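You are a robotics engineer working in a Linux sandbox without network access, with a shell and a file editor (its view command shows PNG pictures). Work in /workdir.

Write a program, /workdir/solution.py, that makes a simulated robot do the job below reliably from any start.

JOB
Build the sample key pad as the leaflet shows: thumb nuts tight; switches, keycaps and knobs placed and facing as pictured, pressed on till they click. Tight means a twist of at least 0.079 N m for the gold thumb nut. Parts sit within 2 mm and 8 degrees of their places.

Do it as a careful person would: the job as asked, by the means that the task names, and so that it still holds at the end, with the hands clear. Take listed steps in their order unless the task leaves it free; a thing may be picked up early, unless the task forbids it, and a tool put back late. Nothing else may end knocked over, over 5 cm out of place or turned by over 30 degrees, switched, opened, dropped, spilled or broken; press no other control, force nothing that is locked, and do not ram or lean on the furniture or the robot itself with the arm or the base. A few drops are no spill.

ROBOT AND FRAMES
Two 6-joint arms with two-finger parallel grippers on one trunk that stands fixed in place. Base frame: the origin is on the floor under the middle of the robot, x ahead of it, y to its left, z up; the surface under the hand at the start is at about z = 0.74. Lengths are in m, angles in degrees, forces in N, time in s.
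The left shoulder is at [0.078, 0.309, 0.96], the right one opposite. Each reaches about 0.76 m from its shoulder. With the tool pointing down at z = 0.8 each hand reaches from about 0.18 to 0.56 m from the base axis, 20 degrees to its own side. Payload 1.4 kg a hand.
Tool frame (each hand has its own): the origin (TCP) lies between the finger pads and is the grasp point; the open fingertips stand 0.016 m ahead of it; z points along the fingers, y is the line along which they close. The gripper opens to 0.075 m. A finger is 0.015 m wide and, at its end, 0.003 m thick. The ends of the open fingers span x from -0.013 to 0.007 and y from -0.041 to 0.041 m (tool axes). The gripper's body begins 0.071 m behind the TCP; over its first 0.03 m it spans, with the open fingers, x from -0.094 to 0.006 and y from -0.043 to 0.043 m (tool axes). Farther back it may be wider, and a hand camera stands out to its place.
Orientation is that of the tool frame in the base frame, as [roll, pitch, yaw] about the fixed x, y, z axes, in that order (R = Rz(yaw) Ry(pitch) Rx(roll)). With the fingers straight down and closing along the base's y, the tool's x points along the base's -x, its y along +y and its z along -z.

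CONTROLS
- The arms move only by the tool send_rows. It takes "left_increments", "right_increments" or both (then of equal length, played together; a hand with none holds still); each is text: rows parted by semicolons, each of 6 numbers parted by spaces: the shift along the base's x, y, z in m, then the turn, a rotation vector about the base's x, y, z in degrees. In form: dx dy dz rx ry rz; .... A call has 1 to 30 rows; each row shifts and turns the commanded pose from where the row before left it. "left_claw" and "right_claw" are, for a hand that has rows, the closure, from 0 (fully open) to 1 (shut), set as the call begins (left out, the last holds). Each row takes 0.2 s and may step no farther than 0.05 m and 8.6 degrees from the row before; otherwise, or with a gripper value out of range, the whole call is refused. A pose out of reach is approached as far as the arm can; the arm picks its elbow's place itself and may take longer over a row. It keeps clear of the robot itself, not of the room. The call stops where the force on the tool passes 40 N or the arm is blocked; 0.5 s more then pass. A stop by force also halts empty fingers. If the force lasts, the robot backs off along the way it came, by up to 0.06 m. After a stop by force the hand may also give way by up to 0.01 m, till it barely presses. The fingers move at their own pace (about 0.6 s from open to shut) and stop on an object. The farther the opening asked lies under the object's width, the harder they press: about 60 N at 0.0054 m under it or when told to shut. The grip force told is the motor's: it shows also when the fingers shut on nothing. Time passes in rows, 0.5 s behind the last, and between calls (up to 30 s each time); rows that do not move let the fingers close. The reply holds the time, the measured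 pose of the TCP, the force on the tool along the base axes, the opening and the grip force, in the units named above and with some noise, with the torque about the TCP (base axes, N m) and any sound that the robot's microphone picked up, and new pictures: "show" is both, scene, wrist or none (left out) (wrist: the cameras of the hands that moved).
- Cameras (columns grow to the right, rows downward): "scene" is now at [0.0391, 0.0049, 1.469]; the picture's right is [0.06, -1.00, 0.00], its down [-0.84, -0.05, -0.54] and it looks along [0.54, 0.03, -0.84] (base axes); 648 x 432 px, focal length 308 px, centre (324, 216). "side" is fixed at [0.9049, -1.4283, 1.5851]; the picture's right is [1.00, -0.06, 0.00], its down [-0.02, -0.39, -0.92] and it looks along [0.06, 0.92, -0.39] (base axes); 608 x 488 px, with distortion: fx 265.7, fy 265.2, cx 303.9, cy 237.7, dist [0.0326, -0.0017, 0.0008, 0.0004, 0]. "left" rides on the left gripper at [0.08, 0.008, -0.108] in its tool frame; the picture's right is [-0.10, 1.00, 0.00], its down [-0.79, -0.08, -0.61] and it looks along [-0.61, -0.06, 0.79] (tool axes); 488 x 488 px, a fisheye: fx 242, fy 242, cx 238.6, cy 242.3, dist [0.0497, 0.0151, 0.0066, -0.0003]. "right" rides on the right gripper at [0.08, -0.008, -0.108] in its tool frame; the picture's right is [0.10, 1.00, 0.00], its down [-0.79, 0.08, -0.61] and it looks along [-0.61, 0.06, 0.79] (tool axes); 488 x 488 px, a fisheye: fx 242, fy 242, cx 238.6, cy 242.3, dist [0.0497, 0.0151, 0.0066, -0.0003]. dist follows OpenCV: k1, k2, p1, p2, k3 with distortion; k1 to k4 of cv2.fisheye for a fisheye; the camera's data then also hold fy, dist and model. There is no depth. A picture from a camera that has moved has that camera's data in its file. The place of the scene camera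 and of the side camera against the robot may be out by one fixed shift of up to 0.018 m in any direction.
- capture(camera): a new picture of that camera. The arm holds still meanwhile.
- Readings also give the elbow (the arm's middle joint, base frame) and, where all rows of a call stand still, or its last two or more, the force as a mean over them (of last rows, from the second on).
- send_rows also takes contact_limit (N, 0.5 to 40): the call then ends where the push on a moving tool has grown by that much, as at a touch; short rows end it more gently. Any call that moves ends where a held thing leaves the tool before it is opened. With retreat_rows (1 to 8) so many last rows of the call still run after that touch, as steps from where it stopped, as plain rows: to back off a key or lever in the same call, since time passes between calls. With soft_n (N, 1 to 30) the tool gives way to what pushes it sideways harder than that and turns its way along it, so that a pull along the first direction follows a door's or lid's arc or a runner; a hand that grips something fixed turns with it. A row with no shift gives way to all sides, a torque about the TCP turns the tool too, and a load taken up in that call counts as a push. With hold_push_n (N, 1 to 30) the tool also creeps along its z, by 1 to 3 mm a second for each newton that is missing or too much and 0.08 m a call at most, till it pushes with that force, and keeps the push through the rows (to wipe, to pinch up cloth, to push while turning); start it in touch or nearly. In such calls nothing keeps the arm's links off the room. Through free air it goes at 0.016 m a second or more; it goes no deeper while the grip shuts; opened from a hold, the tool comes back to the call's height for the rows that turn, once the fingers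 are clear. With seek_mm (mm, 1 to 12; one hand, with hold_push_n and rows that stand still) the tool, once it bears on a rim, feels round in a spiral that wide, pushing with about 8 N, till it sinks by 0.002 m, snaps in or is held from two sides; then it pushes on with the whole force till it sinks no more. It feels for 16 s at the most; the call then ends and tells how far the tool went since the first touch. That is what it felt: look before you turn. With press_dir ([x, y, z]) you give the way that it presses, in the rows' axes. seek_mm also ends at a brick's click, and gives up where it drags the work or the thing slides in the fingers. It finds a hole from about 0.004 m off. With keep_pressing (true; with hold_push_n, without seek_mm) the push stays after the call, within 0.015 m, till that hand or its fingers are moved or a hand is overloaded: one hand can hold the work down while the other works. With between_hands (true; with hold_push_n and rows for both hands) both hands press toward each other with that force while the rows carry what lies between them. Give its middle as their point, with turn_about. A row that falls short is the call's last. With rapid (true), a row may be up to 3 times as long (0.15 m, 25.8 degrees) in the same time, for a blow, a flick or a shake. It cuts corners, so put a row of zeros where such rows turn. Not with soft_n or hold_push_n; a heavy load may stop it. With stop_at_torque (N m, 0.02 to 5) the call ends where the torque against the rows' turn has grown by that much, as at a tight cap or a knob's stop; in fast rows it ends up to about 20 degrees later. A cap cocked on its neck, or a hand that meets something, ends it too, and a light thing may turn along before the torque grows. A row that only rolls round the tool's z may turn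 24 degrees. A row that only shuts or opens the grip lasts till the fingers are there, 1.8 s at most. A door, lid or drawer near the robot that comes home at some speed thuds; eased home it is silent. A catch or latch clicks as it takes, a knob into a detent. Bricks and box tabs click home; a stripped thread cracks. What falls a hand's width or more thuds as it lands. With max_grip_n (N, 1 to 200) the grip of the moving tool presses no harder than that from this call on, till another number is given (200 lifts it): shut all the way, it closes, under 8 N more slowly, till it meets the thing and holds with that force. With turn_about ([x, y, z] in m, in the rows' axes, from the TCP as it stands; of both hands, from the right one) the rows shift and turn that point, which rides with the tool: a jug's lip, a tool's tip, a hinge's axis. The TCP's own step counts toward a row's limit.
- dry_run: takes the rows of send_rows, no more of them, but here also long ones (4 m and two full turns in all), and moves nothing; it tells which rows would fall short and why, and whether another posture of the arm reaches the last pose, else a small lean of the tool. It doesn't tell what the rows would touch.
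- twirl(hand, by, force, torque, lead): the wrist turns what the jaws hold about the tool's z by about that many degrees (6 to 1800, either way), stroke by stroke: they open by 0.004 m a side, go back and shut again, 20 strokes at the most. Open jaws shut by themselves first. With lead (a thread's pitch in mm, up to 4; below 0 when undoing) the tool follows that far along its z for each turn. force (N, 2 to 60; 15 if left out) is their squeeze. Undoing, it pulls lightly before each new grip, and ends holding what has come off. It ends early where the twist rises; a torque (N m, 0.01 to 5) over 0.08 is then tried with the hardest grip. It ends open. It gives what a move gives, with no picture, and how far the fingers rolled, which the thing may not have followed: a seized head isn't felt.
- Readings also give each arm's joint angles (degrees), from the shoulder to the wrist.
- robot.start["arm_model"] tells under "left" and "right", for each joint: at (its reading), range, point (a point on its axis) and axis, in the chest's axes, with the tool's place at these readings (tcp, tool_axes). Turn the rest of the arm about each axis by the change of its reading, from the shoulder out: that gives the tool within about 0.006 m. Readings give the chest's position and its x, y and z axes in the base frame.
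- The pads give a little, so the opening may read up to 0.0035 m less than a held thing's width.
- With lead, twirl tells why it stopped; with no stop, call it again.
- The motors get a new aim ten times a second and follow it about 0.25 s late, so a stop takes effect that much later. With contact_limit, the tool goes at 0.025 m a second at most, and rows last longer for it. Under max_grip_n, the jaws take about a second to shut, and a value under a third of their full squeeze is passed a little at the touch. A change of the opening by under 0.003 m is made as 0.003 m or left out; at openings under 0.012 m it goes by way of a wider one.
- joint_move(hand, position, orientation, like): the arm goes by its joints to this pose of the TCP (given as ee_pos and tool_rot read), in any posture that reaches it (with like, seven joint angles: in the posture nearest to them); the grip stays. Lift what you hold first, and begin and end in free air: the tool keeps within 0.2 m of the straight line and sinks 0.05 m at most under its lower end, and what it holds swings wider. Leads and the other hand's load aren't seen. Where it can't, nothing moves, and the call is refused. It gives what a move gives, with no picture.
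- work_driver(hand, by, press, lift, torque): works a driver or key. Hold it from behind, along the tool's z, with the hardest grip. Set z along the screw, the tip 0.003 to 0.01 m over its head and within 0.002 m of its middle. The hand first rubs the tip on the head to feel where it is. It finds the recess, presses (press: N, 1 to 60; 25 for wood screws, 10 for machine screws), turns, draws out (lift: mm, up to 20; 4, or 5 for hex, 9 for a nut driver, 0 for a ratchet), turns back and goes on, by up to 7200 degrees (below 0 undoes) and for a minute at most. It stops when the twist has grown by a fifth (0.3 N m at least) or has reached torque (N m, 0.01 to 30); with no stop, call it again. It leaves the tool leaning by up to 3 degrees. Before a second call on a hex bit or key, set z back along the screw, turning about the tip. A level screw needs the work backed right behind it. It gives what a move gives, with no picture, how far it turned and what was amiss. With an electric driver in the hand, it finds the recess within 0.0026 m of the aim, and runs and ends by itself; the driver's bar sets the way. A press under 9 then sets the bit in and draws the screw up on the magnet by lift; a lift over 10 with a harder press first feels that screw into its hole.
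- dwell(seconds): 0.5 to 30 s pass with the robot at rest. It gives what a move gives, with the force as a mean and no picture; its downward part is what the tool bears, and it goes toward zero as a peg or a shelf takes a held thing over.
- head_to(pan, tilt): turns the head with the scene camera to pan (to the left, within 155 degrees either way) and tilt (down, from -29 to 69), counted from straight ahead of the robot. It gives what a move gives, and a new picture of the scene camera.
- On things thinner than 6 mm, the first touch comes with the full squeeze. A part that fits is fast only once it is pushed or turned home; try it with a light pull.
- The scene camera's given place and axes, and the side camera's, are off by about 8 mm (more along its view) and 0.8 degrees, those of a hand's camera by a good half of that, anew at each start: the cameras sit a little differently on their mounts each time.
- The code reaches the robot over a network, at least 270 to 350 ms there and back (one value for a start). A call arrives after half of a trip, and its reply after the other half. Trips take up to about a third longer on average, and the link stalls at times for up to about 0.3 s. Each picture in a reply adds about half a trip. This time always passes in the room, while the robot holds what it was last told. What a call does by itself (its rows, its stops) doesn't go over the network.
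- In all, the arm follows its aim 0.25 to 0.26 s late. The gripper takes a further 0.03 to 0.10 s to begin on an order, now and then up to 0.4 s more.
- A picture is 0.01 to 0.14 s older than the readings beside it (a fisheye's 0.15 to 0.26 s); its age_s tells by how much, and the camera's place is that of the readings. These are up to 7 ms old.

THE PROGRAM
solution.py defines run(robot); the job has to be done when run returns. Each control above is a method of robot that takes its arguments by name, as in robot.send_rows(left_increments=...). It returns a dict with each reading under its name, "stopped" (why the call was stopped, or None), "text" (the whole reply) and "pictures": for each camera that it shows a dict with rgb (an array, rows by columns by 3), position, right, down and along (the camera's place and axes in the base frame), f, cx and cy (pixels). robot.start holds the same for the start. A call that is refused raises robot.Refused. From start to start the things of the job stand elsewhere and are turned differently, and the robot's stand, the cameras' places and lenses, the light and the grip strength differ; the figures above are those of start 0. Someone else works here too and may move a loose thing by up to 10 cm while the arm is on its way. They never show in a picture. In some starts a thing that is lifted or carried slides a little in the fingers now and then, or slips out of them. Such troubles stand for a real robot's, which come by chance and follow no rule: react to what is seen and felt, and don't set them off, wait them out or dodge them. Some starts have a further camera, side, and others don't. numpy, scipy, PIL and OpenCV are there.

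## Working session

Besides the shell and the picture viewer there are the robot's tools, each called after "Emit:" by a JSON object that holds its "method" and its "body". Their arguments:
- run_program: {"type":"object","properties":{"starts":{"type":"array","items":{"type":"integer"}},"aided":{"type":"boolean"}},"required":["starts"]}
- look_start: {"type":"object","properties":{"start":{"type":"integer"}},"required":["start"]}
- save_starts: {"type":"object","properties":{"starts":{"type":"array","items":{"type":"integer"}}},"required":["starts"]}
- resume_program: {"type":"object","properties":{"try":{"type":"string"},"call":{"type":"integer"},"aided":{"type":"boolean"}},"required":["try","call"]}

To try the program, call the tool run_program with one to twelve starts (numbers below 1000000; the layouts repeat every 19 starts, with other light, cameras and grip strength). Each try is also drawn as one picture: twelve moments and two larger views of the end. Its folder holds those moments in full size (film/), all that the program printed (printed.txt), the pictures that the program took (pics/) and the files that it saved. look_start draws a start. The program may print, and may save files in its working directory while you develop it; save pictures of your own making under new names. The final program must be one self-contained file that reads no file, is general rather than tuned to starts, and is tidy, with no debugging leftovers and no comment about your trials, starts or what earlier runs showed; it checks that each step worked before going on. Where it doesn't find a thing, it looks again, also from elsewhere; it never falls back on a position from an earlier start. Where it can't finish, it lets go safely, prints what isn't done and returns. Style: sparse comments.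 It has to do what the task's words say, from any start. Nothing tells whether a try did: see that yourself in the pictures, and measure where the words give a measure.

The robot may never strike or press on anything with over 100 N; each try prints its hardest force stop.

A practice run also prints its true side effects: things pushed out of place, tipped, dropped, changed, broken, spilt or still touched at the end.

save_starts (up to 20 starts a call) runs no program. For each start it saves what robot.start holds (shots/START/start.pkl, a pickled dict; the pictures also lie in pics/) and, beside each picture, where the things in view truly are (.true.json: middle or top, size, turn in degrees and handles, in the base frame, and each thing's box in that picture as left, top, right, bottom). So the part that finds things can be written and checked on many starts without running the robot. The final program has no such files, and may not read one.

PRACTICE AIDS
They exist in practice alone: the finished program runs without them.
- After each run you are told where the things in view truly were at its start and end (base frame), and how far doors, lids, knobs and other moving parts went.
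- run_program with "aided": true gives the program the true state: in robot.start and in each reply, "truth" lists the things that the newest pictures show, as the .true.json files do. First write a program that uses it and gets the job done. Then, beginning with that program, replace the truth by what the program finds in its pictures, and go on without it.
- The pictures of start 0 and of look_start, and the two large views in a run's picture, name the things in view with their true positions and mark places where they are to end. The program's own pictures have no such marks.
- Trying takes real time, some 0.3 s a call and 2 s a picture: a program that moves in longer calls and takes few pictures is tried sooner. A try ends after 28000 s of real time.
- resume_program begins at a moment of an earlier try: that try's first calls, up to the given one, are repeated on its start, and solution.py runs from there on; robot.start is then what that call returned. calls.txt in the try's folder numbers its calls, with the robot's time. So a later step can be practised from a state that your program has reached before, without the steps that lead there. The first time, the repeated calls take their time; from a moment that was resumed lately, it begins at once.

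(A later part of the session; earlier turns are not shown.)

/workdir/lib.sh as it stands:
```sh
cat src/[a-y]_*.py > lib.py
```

```bash
cd /workdir && ls && wc -l src/*.py && cat mk.sh build.sh && cat dev.py
```

```text
__pycache__
an1.py
an2.py
an3.py
an4.py
an5.py
an6.py
an7.py
build.sh
dev.py
ds.py
dv.py
e.py
ed.py
exp
exp_head.py
fit_base.pkl
fit_board.pkl
fit_plate.pkl
fitdims.py
geo.py
kin.py
lay.py
lib.py
lib.sh
lib_old.py
mk.sh
mod0.py
o1
o1.txt
o2
o2.txt
padviews.pkl
pics
runs
shots
small.pkl
solution.py
src
src_old
start0
t1.py
t2.py
t3.py
t4.py
t5.py
t6.py
t7.py
t8.py
t9.py
tab.py
v
vz.py
   90 src/a_geo.py
  169 src/b_shapes.py
  146 src/c_view.py
  285 src/d_arm.py
   62 src/e_world.py
  126 src/f_plan.py
  149 src/f_things.py
  266 src/g_bench.py
  199 src/h_hands.py
  285 src/i_job.py
   10 src/z_run.py
 1787 total
#!/bin/sh
# mk.sh UNTIL [run/ck_NN] [extra.py]: dev build that stops before step UNTIL (0..16; 99 = all)
sh lib.sh
{ cat lib.py dev.py exp/trace.py; echo "UNTIL = $1"; if [ -n "$2" ]; then echo "RESUME = '/workdir/runs/$2.pkl'"; else echo "RESUME = None"; fi; [ -n "$3" ] && cat "$3"; } > solution.py
python3 -m py_compile solution.py
#!/bin/sh
# build.sh [experiment.py]: with an experiment -> dev build, without -> the final file
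sh lib.sh
if [ -n "$1" ]; then cat lib.py dev.py "$1" > solution.py; else cat lib.py src/z_run.py > solution.py; fi
python3 -m py_compile solution.py


# ================================================================ DEV ONLY
import pickle, os, time, traceback
np.set_printoptions(precision=2, suppress=True, linewidth=170)


class Rec:
    def __init__(self, robot):
        self.robot, self.start, self.Refused, self.n, self.log, self.truth = robot, robot.start, robot.Refused, 0, [], robot.start.get('truth')
        self.t = 0

    def __getattr__(self, name):
        if name.startswith('__'):

        def call(**kw):
            self.n += 1
            r = getattr(self.robot, name)(**kw)
            self.t = r.get('time_s', self.t)
            if r.get('truth'):
                self.truth = r['truth']
            self.log.append((self.n, name, kw, {k: v for k, v in r.items() if k != 'pictures'}))
            extra = [l for l in r.get('text', '').split('\n') if l and not l.startswith(('stops so far', 'left_', 'right_', 'time_s', 'chest', 'head pan', 'left joints', 'right joints'))]
            if extra and name != 'capture':
                say('   >>', name, ' | '.join(extra)[:300])
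            return r
        return call


REC = None
VIEWS = []


def say(*a):
    with open('dev.txt', 'a') as f:
        print('[%d %.0fs]' % (REC.n, REC.t), *a, file=f)


_snap = Arm.snap


def snap(self):
    v = _snap(self)
    v.n, v.fits = REC.n, []
    VIEWS.append(dict(n=REC.n, side=self.side, q=v.q, width=self.width, grip=self.grip.copy(), cal=self.cal.copy(), fits=v.fits))
    return v


Arm.snap = snap
_locate = View.locate


def locate(self, shape, T, sigma, blockers, *a, **k):
    f = _locate(self, shape, T, sigma, blockers, *a, **k)
    name = next((n for n, s in SHAPES.items() if s is shape), None)
    if name and hasattr(self, 'fits'):
        self.fits.append((name, T, f.T, f.quality, f.count))
    return f


View.locate = locate


_send = Arm.send
SENT = []


def send(self, commands, *a, **k):
    text = _send(self, commands, *a, **k)
    r = self.reply
    SENT.append((REC.n, self.side, self.command.copy(), self.q.copy(), np.r_[r[self.side + '_ft_force'], r[self.side + '_ft_torque']]))
    return text


Arm.send = send


class Pk(pickle.Pickler):
    def persistent_id(self, o):
        if o is REC:
            return 'robot'
        for n, s in SHAPES.items():
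            if o is s:
                return 'shape:' + n
        if isinstance(o, type) and globals().get(o.__name__) is o:
            return 'class:' + o.__name__


class Un(pickle.Unpickler):
    def persistent_load(self, k):
        return REC if k == 'robot' else SHAPES[k[6:]] if k.startswith('shape:') else globals()[k[6:]]


def checkpoint(job, name):
    with open('ck_%s.pkl' % name, 'wb') as f:
        Pk(f).dump((REC.n, job))
    say('checkpoint', name)


def restore(path):
    REC.n, job = Un(open(path, 'rb')).load()
    return job


def dev_run(robot, main):
    global REC
    REC = Rec(robot)
    t0 = time.time()
    try:
        main(REC)
    except BaseException:
        say(traceback.format_exc())
        print(traceback.format_exc()[-600:])
    finally:
        print('calls', REC.n, 'pictures', len(VIEWS), 'sim', REC.t, 'real', round(time.time() - t0))
        start = {k: v for k, v in robot.start.items()}
        pickle.dump((start, REC.log, VIEWS), open('log.pkl', 'wb'))
        pickle.dump(SENT, open('sent.pkl', 'wb'))
```

```bash
cd /workdir && cat src/i_job.py
```

```text
# ---------------------------------------------------------------- building the key pad

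# In mm: the heights on the base at which a part sits home and at which it meets the rim of its place,
# how far off it is set on that rim to feel its height, and how near it has to be to go in.
Mate = namedtuple('Mate', 'home rim aside play')
MATES = dict(board=Mate(RAILS, STUD_TOP, 0, .9), plate=Mate(RAILS + BOARD_THICK, STUD_TOP, 0, .9),
             nut=Mate(PLATE_TOP, STUD_TOP, 4.5, .9), switch=Mate(18.6, PLATE_TOP, 4, .9),
             cap=Mate(30, 33.3, 5, 1.2), knob=Mate(24.6, 36, 5.5, .8))
SWING, STROKES = 104, 11


class Hole:
    """Where a hole may still be, as a cloud of guesses of its shift and turn, thinned out by each miss."""

    def __init__(self, play, lever):
        self.scale = np.array([1, 1, np.radians(lever)]) / play
        self.guesses = np.random.default_rng(0).standard_t(5, (500, 3)) * [.9, .8, .5 if lever > 20 else 0]
        self.guesses[0], self.weights = 0, np.ones(500)

    def near(self, offsets):
        return np.exp(-.5 * (((self.guesses - offsets[..., None, :]) * self.scale) ** 2).sum(-1))

    def likeliest(self):
        return self.guesses[np.argmax(self.near(self.guesses) @ self.weights)]

    def not_at(self, where):
        self.weights *= 1 - .85 * self.near(where)


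class Job(Handler):
    def __init__(self, robot):
        super().__init__(robot)
        self.steps = [('base', None, 0), ('board', None, 0), ('plate', None, 0)] + \
            [('nut', 'gold', x) for x in STUDS] + [('switch', c, x) for c, x in zip(SWITCHES, KEYS)] + \
            [('cap', c, x) for c, x in zip(CAPS, KEYS)] + [('knob', 'silver', x) for x in SHAFTS]

    def build(self):
        if not self.ready:
            self.get_bearings(self.arms[0])
        while self.steps:
            for attempt in range(6):
                try:
                    self.recover()
                    self.step(*self.steps[0])
                    break
                except Stuck:
                    if attempt == 5:
                        raise
            self.steps.pop(0)

    def step(self, kind, colour, x):
        if kind == 'base':
            return self.place_base()
        if len(self.ready) < 2:
            self.get_bearings(self.arms[1])
        seat = pose([x * MM, 0, MATES[kind].home * MM])
        spare = [t for t in self.long + self.small if (t.kind, t.colour) == (kind, colour) and t.seat is None]
        thing = min(spare, key=lambda t: 9 if t.T is None else apart(t.place, carry(self.base.T, seat[:3, 3])))
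        arm, seat = self.fetch(thing, self.goal_finder(thing, seat))
        if thing.long:
            self.thread(arm, seat)
        elif kind == 'nut':
            self.screw_on(arm, seat)
        else:
            self.press_on(arm, seat)
        self.check(arm, thing, seat)

    def site(self):
        """The best place for the base within reach of both hands, and the things that lie in its way."""
        self.heights()
        room, things, best = room_map(self.tops > 0), self.lying_about(self.base), []
        for x, y, yaw in product(np.arange(.315, .37, .01), np.arange(-.05, .065, .01), range(-20, 21, 5)):
            T = pose([x, y, TABLE], rz(yaw - 90))
            outline = carry(T, self.base.outline)
            blockers = [t for t in things if apart(t.place, (x, y)) < .25
                        and (np.abs(carry(inv(T) @ t.T, t.outline)[:, :2]) < [.109, .041]).all(1).any()]
            cost = 700 * np.hypot(1.5 * (x - .32), y) + .8 * abs(yaw) + sum(100 if t.long else 30 for t in blockers)
            if outline[:, 0].min() > .282:
                best.append((cost + 2e4 * max(0, .012 - room[cells(outline)].min()), T, blockers))
        return min(best, key=lambda b: b[0])[1:]

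    def place_base(self):
        if self.base.T is None:
            self.search(self.base)
        for _ in range(12):
            site, blockers = self.site()
            self.reserved = footprint(carry(site, self.base.corners), .02)
            if not blockers:
                break
            self.fetch(min(blockers, key=lambda t: not t.long))
        else:
            raise Stuck('cannot clear a place for the base')

        def goal_for(arm, G):
            return next((T for T in (site, site @ pose(R=rz(180)))
                         if all(arm.reaches(lifted(T @ G, dz)) is not None for dz in (0, .03))), None)
        self.put(*self.fetch(self.base, goal_for))
        if apart(self.base.place, site[:3, 3]) > .015:
            raise Stuck('the base is not where it was put')

    def goal_finder(self, thing, seat):
        """A function that gives the seat, turned if the part allows, to which an arm can bring it with a grip."""
        period = 180 if thing.colour == 'orange' else 360 if thing.long or thing.kind == 'cap' else thing.spec.period
        seats, known = [seat @ pose(R=rz(a)) for a in range(0, 360, period)], {}

        def suits(arm, S):
            P = self.base.T @ S
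            if thing.kind == 'nut':
                bearing = arm.bearing(P[:3, 3])
                if abs(wrap(yaw_of(P) + 180 - bearing - SWING)) > 7.6:
                    return False
                poses = [pose(P[:3, 3], facing(bearing + a)) for a in np.linspace(-SWING, SWING, 9)]
            elif thing.long or abs(S[0, 1]) < .1:
                poses = [P]
            else:
                return False
            key = arm, tuple(P.round(2).ravel())
            if key not in known:
                known[key] = all(arm.reaches(T, 4) is not None for T in poses + [lifted(P, .03)])
            return known[key]

        def goal_for(arm, G):
            if G[2, 2] > -(.8 if thing.long else .99):
                return None
            return next((S for S in seats if suits(arm, S @ G)), None)
        return goal_for

    def see_pad(self, view, blockers, prior=None):
        """A fit of the base with all that is on it, or None."""
        T, sigma = (upright(self.base.T), spread(3, .3, 1.5, 1.5)) if prior is None else (prior, spread(1, .2, .7, .05))
        sigma[3] /= 6  # so narrow a thing shows little of its roll
        fit = view.locate(self.base.shape, inv(view.eye) @ T, sigma, view.hand + blockers)
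        return fit if fit.quality > .42 else None

    def sight(self, arm, seat, touching=False):
        """Where the seat is, from a picture that also shows the part in the hand."""
        kind = arm.held.kind
        for _ in range(4):
            view = arm.snap()
            blockers = self.see_held(view)
            fit = self.see_pad(view, blockers)
            if fit:
                last, self.base.T = self.base.T, view.eye @ fit.T
                if close(last, self.base.T, 4, 2):
                    break
        else:
            self.search(self.base, self.base.place)
            raise Stuck('the base has been moved')
        if touching:
            above = (inv(self.base.T) @ arm.tool() @ arm.hold)[2, 3] - MATES[kind].rim * MM
            ray = carry(self.base.T, seat[:3, 3]) - view.eye[:3, 3]
            fit = self.see_pad(view, blockers, pose(ray / ray[2] * above) @ self.base.T) or fit
        layer = dict(nut=self.base, knob=self.board).get(kind, self.plate)
        T = fit.T
        if self.plate.seat is not None:
            at = np.eye(4) if layer is self.base else layer.seat
            others = [s for t in self.long + self.small if t is not layer and t.seat is not None
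                      for s in moved(t.shape.solids, T @ t.seat)]
            fit = view.refine(SHAPES[layer.kind], T @ at, T @ at, spread(.5, .02, .3, .02), view.hand + blockers + others)
            T = fit.T @ inv(at) if fit.quality > .4 else T
        return view.eye @ T @ seat

    def peck(self, arm, target, shift, rim, depth=11):
        """Come down on the target, shifted (mm, mm, degrees). Returns how far off it the part stops, and what is heard."""
        P = target @ pose([shift[0] * MM, shift[1] * MM, rim * MM], rz(shift[2])) @ inv(arm.hold)
        now = arm.tool()
        text = arm.go(lifted(now, max(0, P[2, 3] + .006 - now[2, 3])), lifted(P, .007), lifted(P, -depth * MM), step=.0035)
        if arm.dropped():
            raise Stuck('the %s slipped out' % arm.held.name)
        d = offset(target, arm.tool() @ arm.hold)
        return np.r_[d[:2] / MM, np.degrees(d[5])], d[2] / MM, text

    def thread(self, arm, seat):
        """Lower the board or the plate over both studs."""
        mate = MATES[arm.held.kind]
        rim, hole, bias = mate.rim - mate.home, Hole(mate.play, STUDS[1]), np.zeros(3)
        for attempt in range(15):
            if attempt % 5 == 0:
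                sides = [self.base.T @ seat @ pose([0, y, .028]) @ inv(arm.hold) for y in (-.045, .045)]
                sides = [P for P in sides if arm.reaches(P, 3) is not None] or [lifted(arm.tool(), .015)]
                if attempt:
                    arm.go(lifted(arm.tool(), .015), step=.008)
                self.travel(arm, min(sides, key=lambda P: P[:3, 0] @ (P - self.base.T)[:3, 3]))
                target = self.sight(arm, seat)
                arm.go(target @ pose([0, 0, (rim + 12) * MM]) @ inv(arm.hold), step=.01)
            aim = hole.likeliest()
            landed, height, _ = self.peck(arm, target, aim + bias, rim, 7)
            if height < rim - 3.5:
                arm.go(lifted(arm.tool(), -(height + 8) * MM), step=.004)
                self.see_held(arm.snap())
                if np.abs(carry(inv(target) @ arm.tool() @ arm.hold, np.outer(STUDS, [MM, 0, 0]))[:, 2]).max() < .005:
                    return self.let_go(arm)
            hole.not_at(landed)
            bias += .5 * (aim - landed).clip(-2, 2)
        raise Stuck('the %s does not go over the studs' % arm.held.name)

    def entries(self, arm, seat):
        """Feel for the seat with a small part. Yields what was heard each time that the part has sunk in."""
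        mate = MATES[arm.held.kind]
        rim, hole, bias = mate.rim - mate.home, Hole(mate.play, 0), np.zeros(3)
        self.travel(arm, self.base.T @ seat @ pose([0, 0, (rim + 14) * MM]) @ inv(arm.hold))
        target = self.sight(arm, seat)
        across = (inv(seat)[:3, :3] @ [0, mate.aside, 0])[:2]
        for attempt in range(18):
            if attempt % 6 == 0:
                self.peck(arm, target, np.r_[across, 0], rim)
                target = self.sight(arm, seat, touching=True)
            aim = hole.likeliest()
            landed, height, text = self.peck(arm, target, aim + bias, rim)
            if height < rim - 1.4 or 'snap' in text:
                yield text
            hole.not_at(landed * [1, 1, 0])
            bias[:2] += .5 * (aim - landed)[:2].clip(-2, 2)
        raise Stuck('the %s does not go in' % arm.held.name)

    def bear_down(self, arm, point):
        """Press harder and harder till it clicks. Returns whether it did."""
        return any('snap' in arm.press(point, force) for force in (8, 16, 22, 27, 30))

    def press_on(self, arm, seat):
        for text in self.entries(arm, seat):
            if 'snap' in text or self.bear_down(arm, (arm.tool() @ arm.hold)[:3, 3]):
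                return self.let_go(arm)

    def screw_on(self, arm, seat):
        nut = arm.held
        for _ in self.entries(arm, seat):
            start = arm.tool()
            axis = (start @ arm.hold)[:3, 3]
            lead = wrap(yaw_of(start) + 180 - arm.bearing(axis))
            first, last = min(0, SWING - lead), -SWING - lead
            arm.spin(start, axis, 0, last, 3, 8)
            height = arm.tool()[2, 3]
            arm.go(lifted(arm.tool(), .007), step=.004)
            if arm.tool()[2, 3] - height < .0035:
                break
            self.travel(arm, lifted(start, .015))
        arm.send([arm.solve(pose(axis, rz(last)) @ pose(-axis) @ start, arm.q)] * 2)
        arm.held = None
        for stroke in range(1, 2 * STROKES):
            arm.spin(start, axis, last, first, 0, 20, 2, claw=nut.opening + .002, rapid=True)
            turned = self.tighten(arm, start, axis, first) if stroke >= STROKES else first
            if turned is None:
                arm.held = nut
                return self.let_go(arm)
            arm.spin(start, axis, turned, last, 0, 16, 5, claw=0, max_grip_n=8, rapid=True)
            if arm.stopped or arm.width < .009:
                break
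        arm.held = nut
        raise Stuck('the nut does not draw tight')

    def tighten(self, arm, start, axis, angle):
        """Turn the nut a little at a time with a hard grip. Returns None once it resists, else the angle reached."""
        arm.jaws(0)
        for _ in range(7):
            arm.spin(start, axis, angle, angle - 4, 0, 2)
            angle -= 4
            if abs(arm.command[5] - arm.q[5]) * STIFFNESS[5] > .23:
                return None
        return angle

    def check(self, arm, thing, seat):
        """See that the thing sits on its seat, and from then on count it as part of the base."""
        for _ in range(3):
            view = arm.snap()
            pad = self.see_pad(view, moved(thing.shape.solids, inv(view.eye) @ self.base.T @ seat))
            T = pad.T @ seat if pad else inv(view.eye) @ self.base.T @ seat
            sigma = spread(2, 2) if thing.long else spread(1, 2, 3, 1)
            fit = view.locate(thing.shape, T, sigma, view.hand + moved(self.base.shape.solids, T @ inv(seat)))
            if fit.quality > (.5 if thing.long else .25) and close(T, fit.T, 4, 2.5 if thing.long else 9):
                thing.seat = seat
                self.base.shape = Shape().add(self.base.shape).add(thing.shape, seat)
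                return
        thing.rests(view.eye @ fit.T)
        raise Stuck('the %s does not sit right' % thing.name)

    def finish(self):
        """Leave nothing in the hands, and the hands clear."""
        for tidy in (self.recover, lambda: [self.park(arm) for arm in self.arms]):
            try:
                tidy()
            except Stuck as trouble:
                print('While clearing up:', trouble)
```

```bash
cd /workdir && cat src/h_hands.py
```

```text
# ---------------------------------------------------------------- picking up and putting down

ANCHORS = np.array([[.36, .24], [.36, -.24], [.41, 0], [.45, .15], [.45, -.15], [.3, .38], [.3, -.38]])
SPOTS = GRID[40:200:4, 40:-40:4].reshape(-1, 2)


def room_map(blocked):
    """The distance of each cell from the nearest blocked one."""
    return cv2.distanceTransform((~blocked).astype(np.uint8), cv2.DIST_L2, 3) * CELL


def rights(arm, G):
    """True if a tipped part in this grip can be stood up without the hand meeting the bench, else None."""
    return carry(G, BODY)[:, 2].min() > 0 or None


class Handler(Bench):
    """Gets things into a hand, by way of a free spot on the bench where one grip will not do."""

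    def __init__(self, robot):
        super().__init__(robot)
        self.reserved = np.zeros(GRID.shape[:2], bool)

    def clash_meter(self, thing):
        """A function that tells how badly the hand, opened for the thing, runs into others at a pose."""
        tops, points = self.heights(thing), hand_points(thing.opening)
        maps = [(TABLE + cv2.dilate(tops, disc(margin)), weight) for margin, weight in ((.002, 6), (.006, 1))]

        def clash(P):
            X = carry(P, points)
            return sum(weight * max(0, (tops[cells(X)] - X[:, 2]).max() / MM) for tops, weight in maps)
        return clash

    def holds(self, thing, T, clash, goal_for=None):
        """(cost, arm, grip) for each way to grip the thing at T, or only those that suit a goal."""
        for (cost, G), arm in product(thing.grips(T), self.ready):
            P = T @ G
            if goal_for and goal_for(arm, G) is None:
                continue
            q = arm.reaches(P)
            if q is not None and arm.reaches(lifted(P, .028), 2) is not None:
                missed = sum(close(P, M, 8, 10) for M in thing.missed)
                yield cost + clash(P) + .5 * max(0, 25 - arm.slack(q)) + 60 * missed, arm, G

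    def landings(self, thing, tilt):
        """Free places on the bench for the thing with this tilt, turned every way."""
        room = room_map((self.heights(thing) > 0) | self.reserved)
        for yaw in range(0, 360, 15 if thing.long else 30):
            T = thing.lying(TABLE * UP, rz(yaw) @ ry(tilt))
            free = room[cells(SPOTS[:, None] + carry(T, thing.outline)[:, :2])].min(1)
            merits = np.minimum(free, .03) - .12 * np.linalg.norm(SPOTS - ANCHORS[:, None], axis=2)
            for k in set(np.where(free > .008, merits, -9).argmax(1)):
                if free[k] > .008:
                    yield (.03 - min(free[k], .03)) / MM, pose([*SPOTS[k], 0]) @ T

    def staging(self, thing, holds, clash, goal_for=None):
        """(arm, grip, place) to put the thing where a grip suits the goal, or at least to stand it up further."""
        tilt = tilt_of(thing.T) if thing.T is not None and thing.tipped else 0
        for rest, lean in product([r for r in thing.spec.rests if r < tilt - 40] or [0], (0, 12, 22)[:1 + 2 * (tilt > 0)]):
            best, later = (np.inf,), {}
            landings = list(self.landings(thing, rest + lean))
            for (cost, arm, G), (k, (tight, T)) in product(holds[:40], enumerate(landings)):
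                P = T @ thing.squared(G)
                cost += tight + 60 * apart(T[:3, 3], thing.place if thing.T is not None else arm.tool()[:3, 3])
                if cost + later.get(k, 0) > best[0] - 3 or not arm.may_reach(P):
                    continue
                cost += clash(P)
                if cost > best[0] - 3 or arm.reaches(P, 8) is None or arm.reaches(lifted(P, .025)) is None:
                    continue
                then = rights if rest else None if tilt else goal_for
                if then and k not in later:
                    there = thing.lying(carry(T, thing.middle) * [1, 1, 0] + TABLE * UP, T[:3, :3] @ ry(-lean))
                    later[k] = min((h[0] for h in islice(self.holds(thing, there, clash, then), 4)), default=np.inf)
                best = min(best, (cost + later.get(k, 0), arm, G, T), key=lambda b: b[0])
            if best[0] < np.inf:
                return best
        return np.inf, None, None, None

    def plan(self, thing, goal_for):
        """(arm, grip, place on the way or None) for the thing's next move."""
        clash = self.clash_meter(thing)
        holds = sorted(self.holds(thing, thing.T, clash), key=lambda h: h[0])
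        direct = next((h for h in holds if goal_for and not thing.tipped and goal_for(*h[1:]) is not None), (np.inf,))
        if holds and direct[0] > holds[0][0] + 40:
            staged = self.staging(thing, holds, clash, goal_for)
            if staged[0] + 30 < direct[0]:
                return staged[1:]
        if direct[0] == np.inf:
            raise Stuck('no hand can get at the ' + thing.name)
        return direct[1], direct[2], None

    def fetch(self, thing, goal_for=None):
        """Get the thing into a hand so that goal_for(arm, grip) has a goal for it. Without that, only move it aside."""
        for _ in range(12):
            if thing.T is None:
                self.search(thing)
            arm, G, landing = self.plan(thing, goal_for)
            if self.pick(arm, thing, G):
                if landing is None:
                    return arm, goal_for(arm, G)
                self.put(arm, landing)
                if goal_for is None:
                    return arm, landing
        raise Stuck('cannot get hold of the ' + thing.name)

    def pick(self, arm, thing, G):
        """Returns whether the thing is in the hand; if not, where it lies has been seen anew."""
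        planned = thing.T
        opening = thing.opening + .006 * (not close(G, thing.squared(G), 9, 5))
        self.travel(arm, thing.raised(planned @ G, .026), opening)
        if not self.confirm(arm, thing):
            thing.decoys = thing.decoys[-2:] + [thing.place] * any(apart(thing.place, M[:3, 3]) < .01 for M in thing.missed)
            thing.missed.append(thing.T)
            self.search(thing, thing.place)
            return False
        if not close(planned, thing.T, 8, 8):
            return False
        aim = np.zeros(3)
        for _ in range(4):
            P = thing.T @ G
            arm.go(thing.raised(P, .012), pose(aim) @ P, step=.004)
            view = arm.snap()
            fit = self.see(view, thing, spread(1.5, .3, 2, .7))
            if fit.quality < .3:
                break
            thing.T = thing.seen(view, fit)
            miss = carry(thing.T @ G, TIP) - carry(arm.tool(), TIP)
            if abs(miss[2]) < (1 if thing.kind == 'switch' else 1.5) * MM and np.hypot(*miss[:2]) < 2.5 * MM:
                if self.grip(arm, thing, G):
                    return True
                break
            aim += .6 * (carry(P, TIP) - carry(arm.tool(), TIP)).clip(-.003, .003)
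        thing.missed.append(P)
        arm.jaws(opening)
        arm.go(thing.raised(P, .026), step=.008)
        return False

    def grip(self, arm, thing, G):
        """Shut the fingers, which centre and square the thing, and lift it."""
        error = offset(np.eye(4), inv(arm.tool()) @ thing.T @ G) * [1, 0, 1, 0, 1, 0]
        arm.jaws(0)
        if not -3.5 < arm.width / MM - thing.spec.width < 1.5:
            return False
        self.heights()
        away = thing.raised(arm.tool(), .022)
        arm.held, arm.hold, thing.T = thing, nudge(np.eye(4), error) @ inv(thing.squared(G)), None
        arm.go(away, step=.008)
        self.see_held(arm.snap())
        return True

    def see_held(self, view):
        """See how the thing sits in the fingers now. Returns its solids in the camera's frame."""
        arm, thing = view.arm, view.arm.held
        if arm.dropped():
            raise Stuck('the %s slipped out' % thing.name)
        sigmas = (spread(1.5, 1.5), spread(4, 6)) if thing.long else (spread(1.2, .8, 1.5, .4), spread(2.5, 6, 3, 1))
        fit, slid = (view.locate(thing.shape, arm.grip @ arm.hold, sigma, view.hand) for sigma in sigmas)
        fit = slid if slid.quality > fit.quality + .1 else fit
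        if fit.quality > .33:
            arm.hold = inv(arm.grip) @ fit.T
        return moved(thing.shape.solids, arm.grip @ arm.hold)

    def let_go(self, arm):
        thing, arm.held = arm.held, None
        arm.send([arm.q] * 2)
        arm.jaws(thing.opening)
        arm.go(lifted(arm.tool(), .026), step=.008)

    def put(self, arm, T):
        thing = arm.held
        self.travel(arm, lifted(T @ inv(arm.hold), .018))
        self.see_held(arm.snap())
        arm.go(lifted(T @ inv(arm.hold), .008), lifted(T @ inv(arm.hold), -.005), step=.004)
        there = arm.tool() @ arm.hold
        if there[2, 3] - T[2, 3] > .006:
            self.tops[footprint(carry(T, thing.corners), .004)] = .02
            raise Stuck('something is in the way of the ' + thing.name)
        self.let_go(arm)
        rest = min(thing.spec.rests, key=lambda r: abs(r - tilt_of(T)))
        thing.rests(thing.lying(carry(there, thing.middle) * [1, 1, 0] + TABLE * UP,
                                rz(yaw_of(there @ pose(R=rz(90))) - 90) @ ry(rest)))
        if not self.confirm(arm, thing):
            self.search(thing, thing.place)

    def recover(self):
        """After a mishap: put down what a hand still holds, and find what it has lost."""
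        for arm in self.arms:
            thing = arm.held
            if arm.dropped():
                arm.held = None
                self.search(thing, carry(arm.tool(), TIP) * [1, 1, 0] + TABLE * UP)
            elif thing:
                arm.go(arm.above(arm.tool(), arm.tool()[2, 3] + .02), step=.008)
                landing = self.staging(thing, [(0, arm, inv(arm.hold))], self.clash_meter(thing))[3]
                if landing is None:
                    raise Stuck('no room to put down the ' + thing.name)
                self.put(arm, landing)
```

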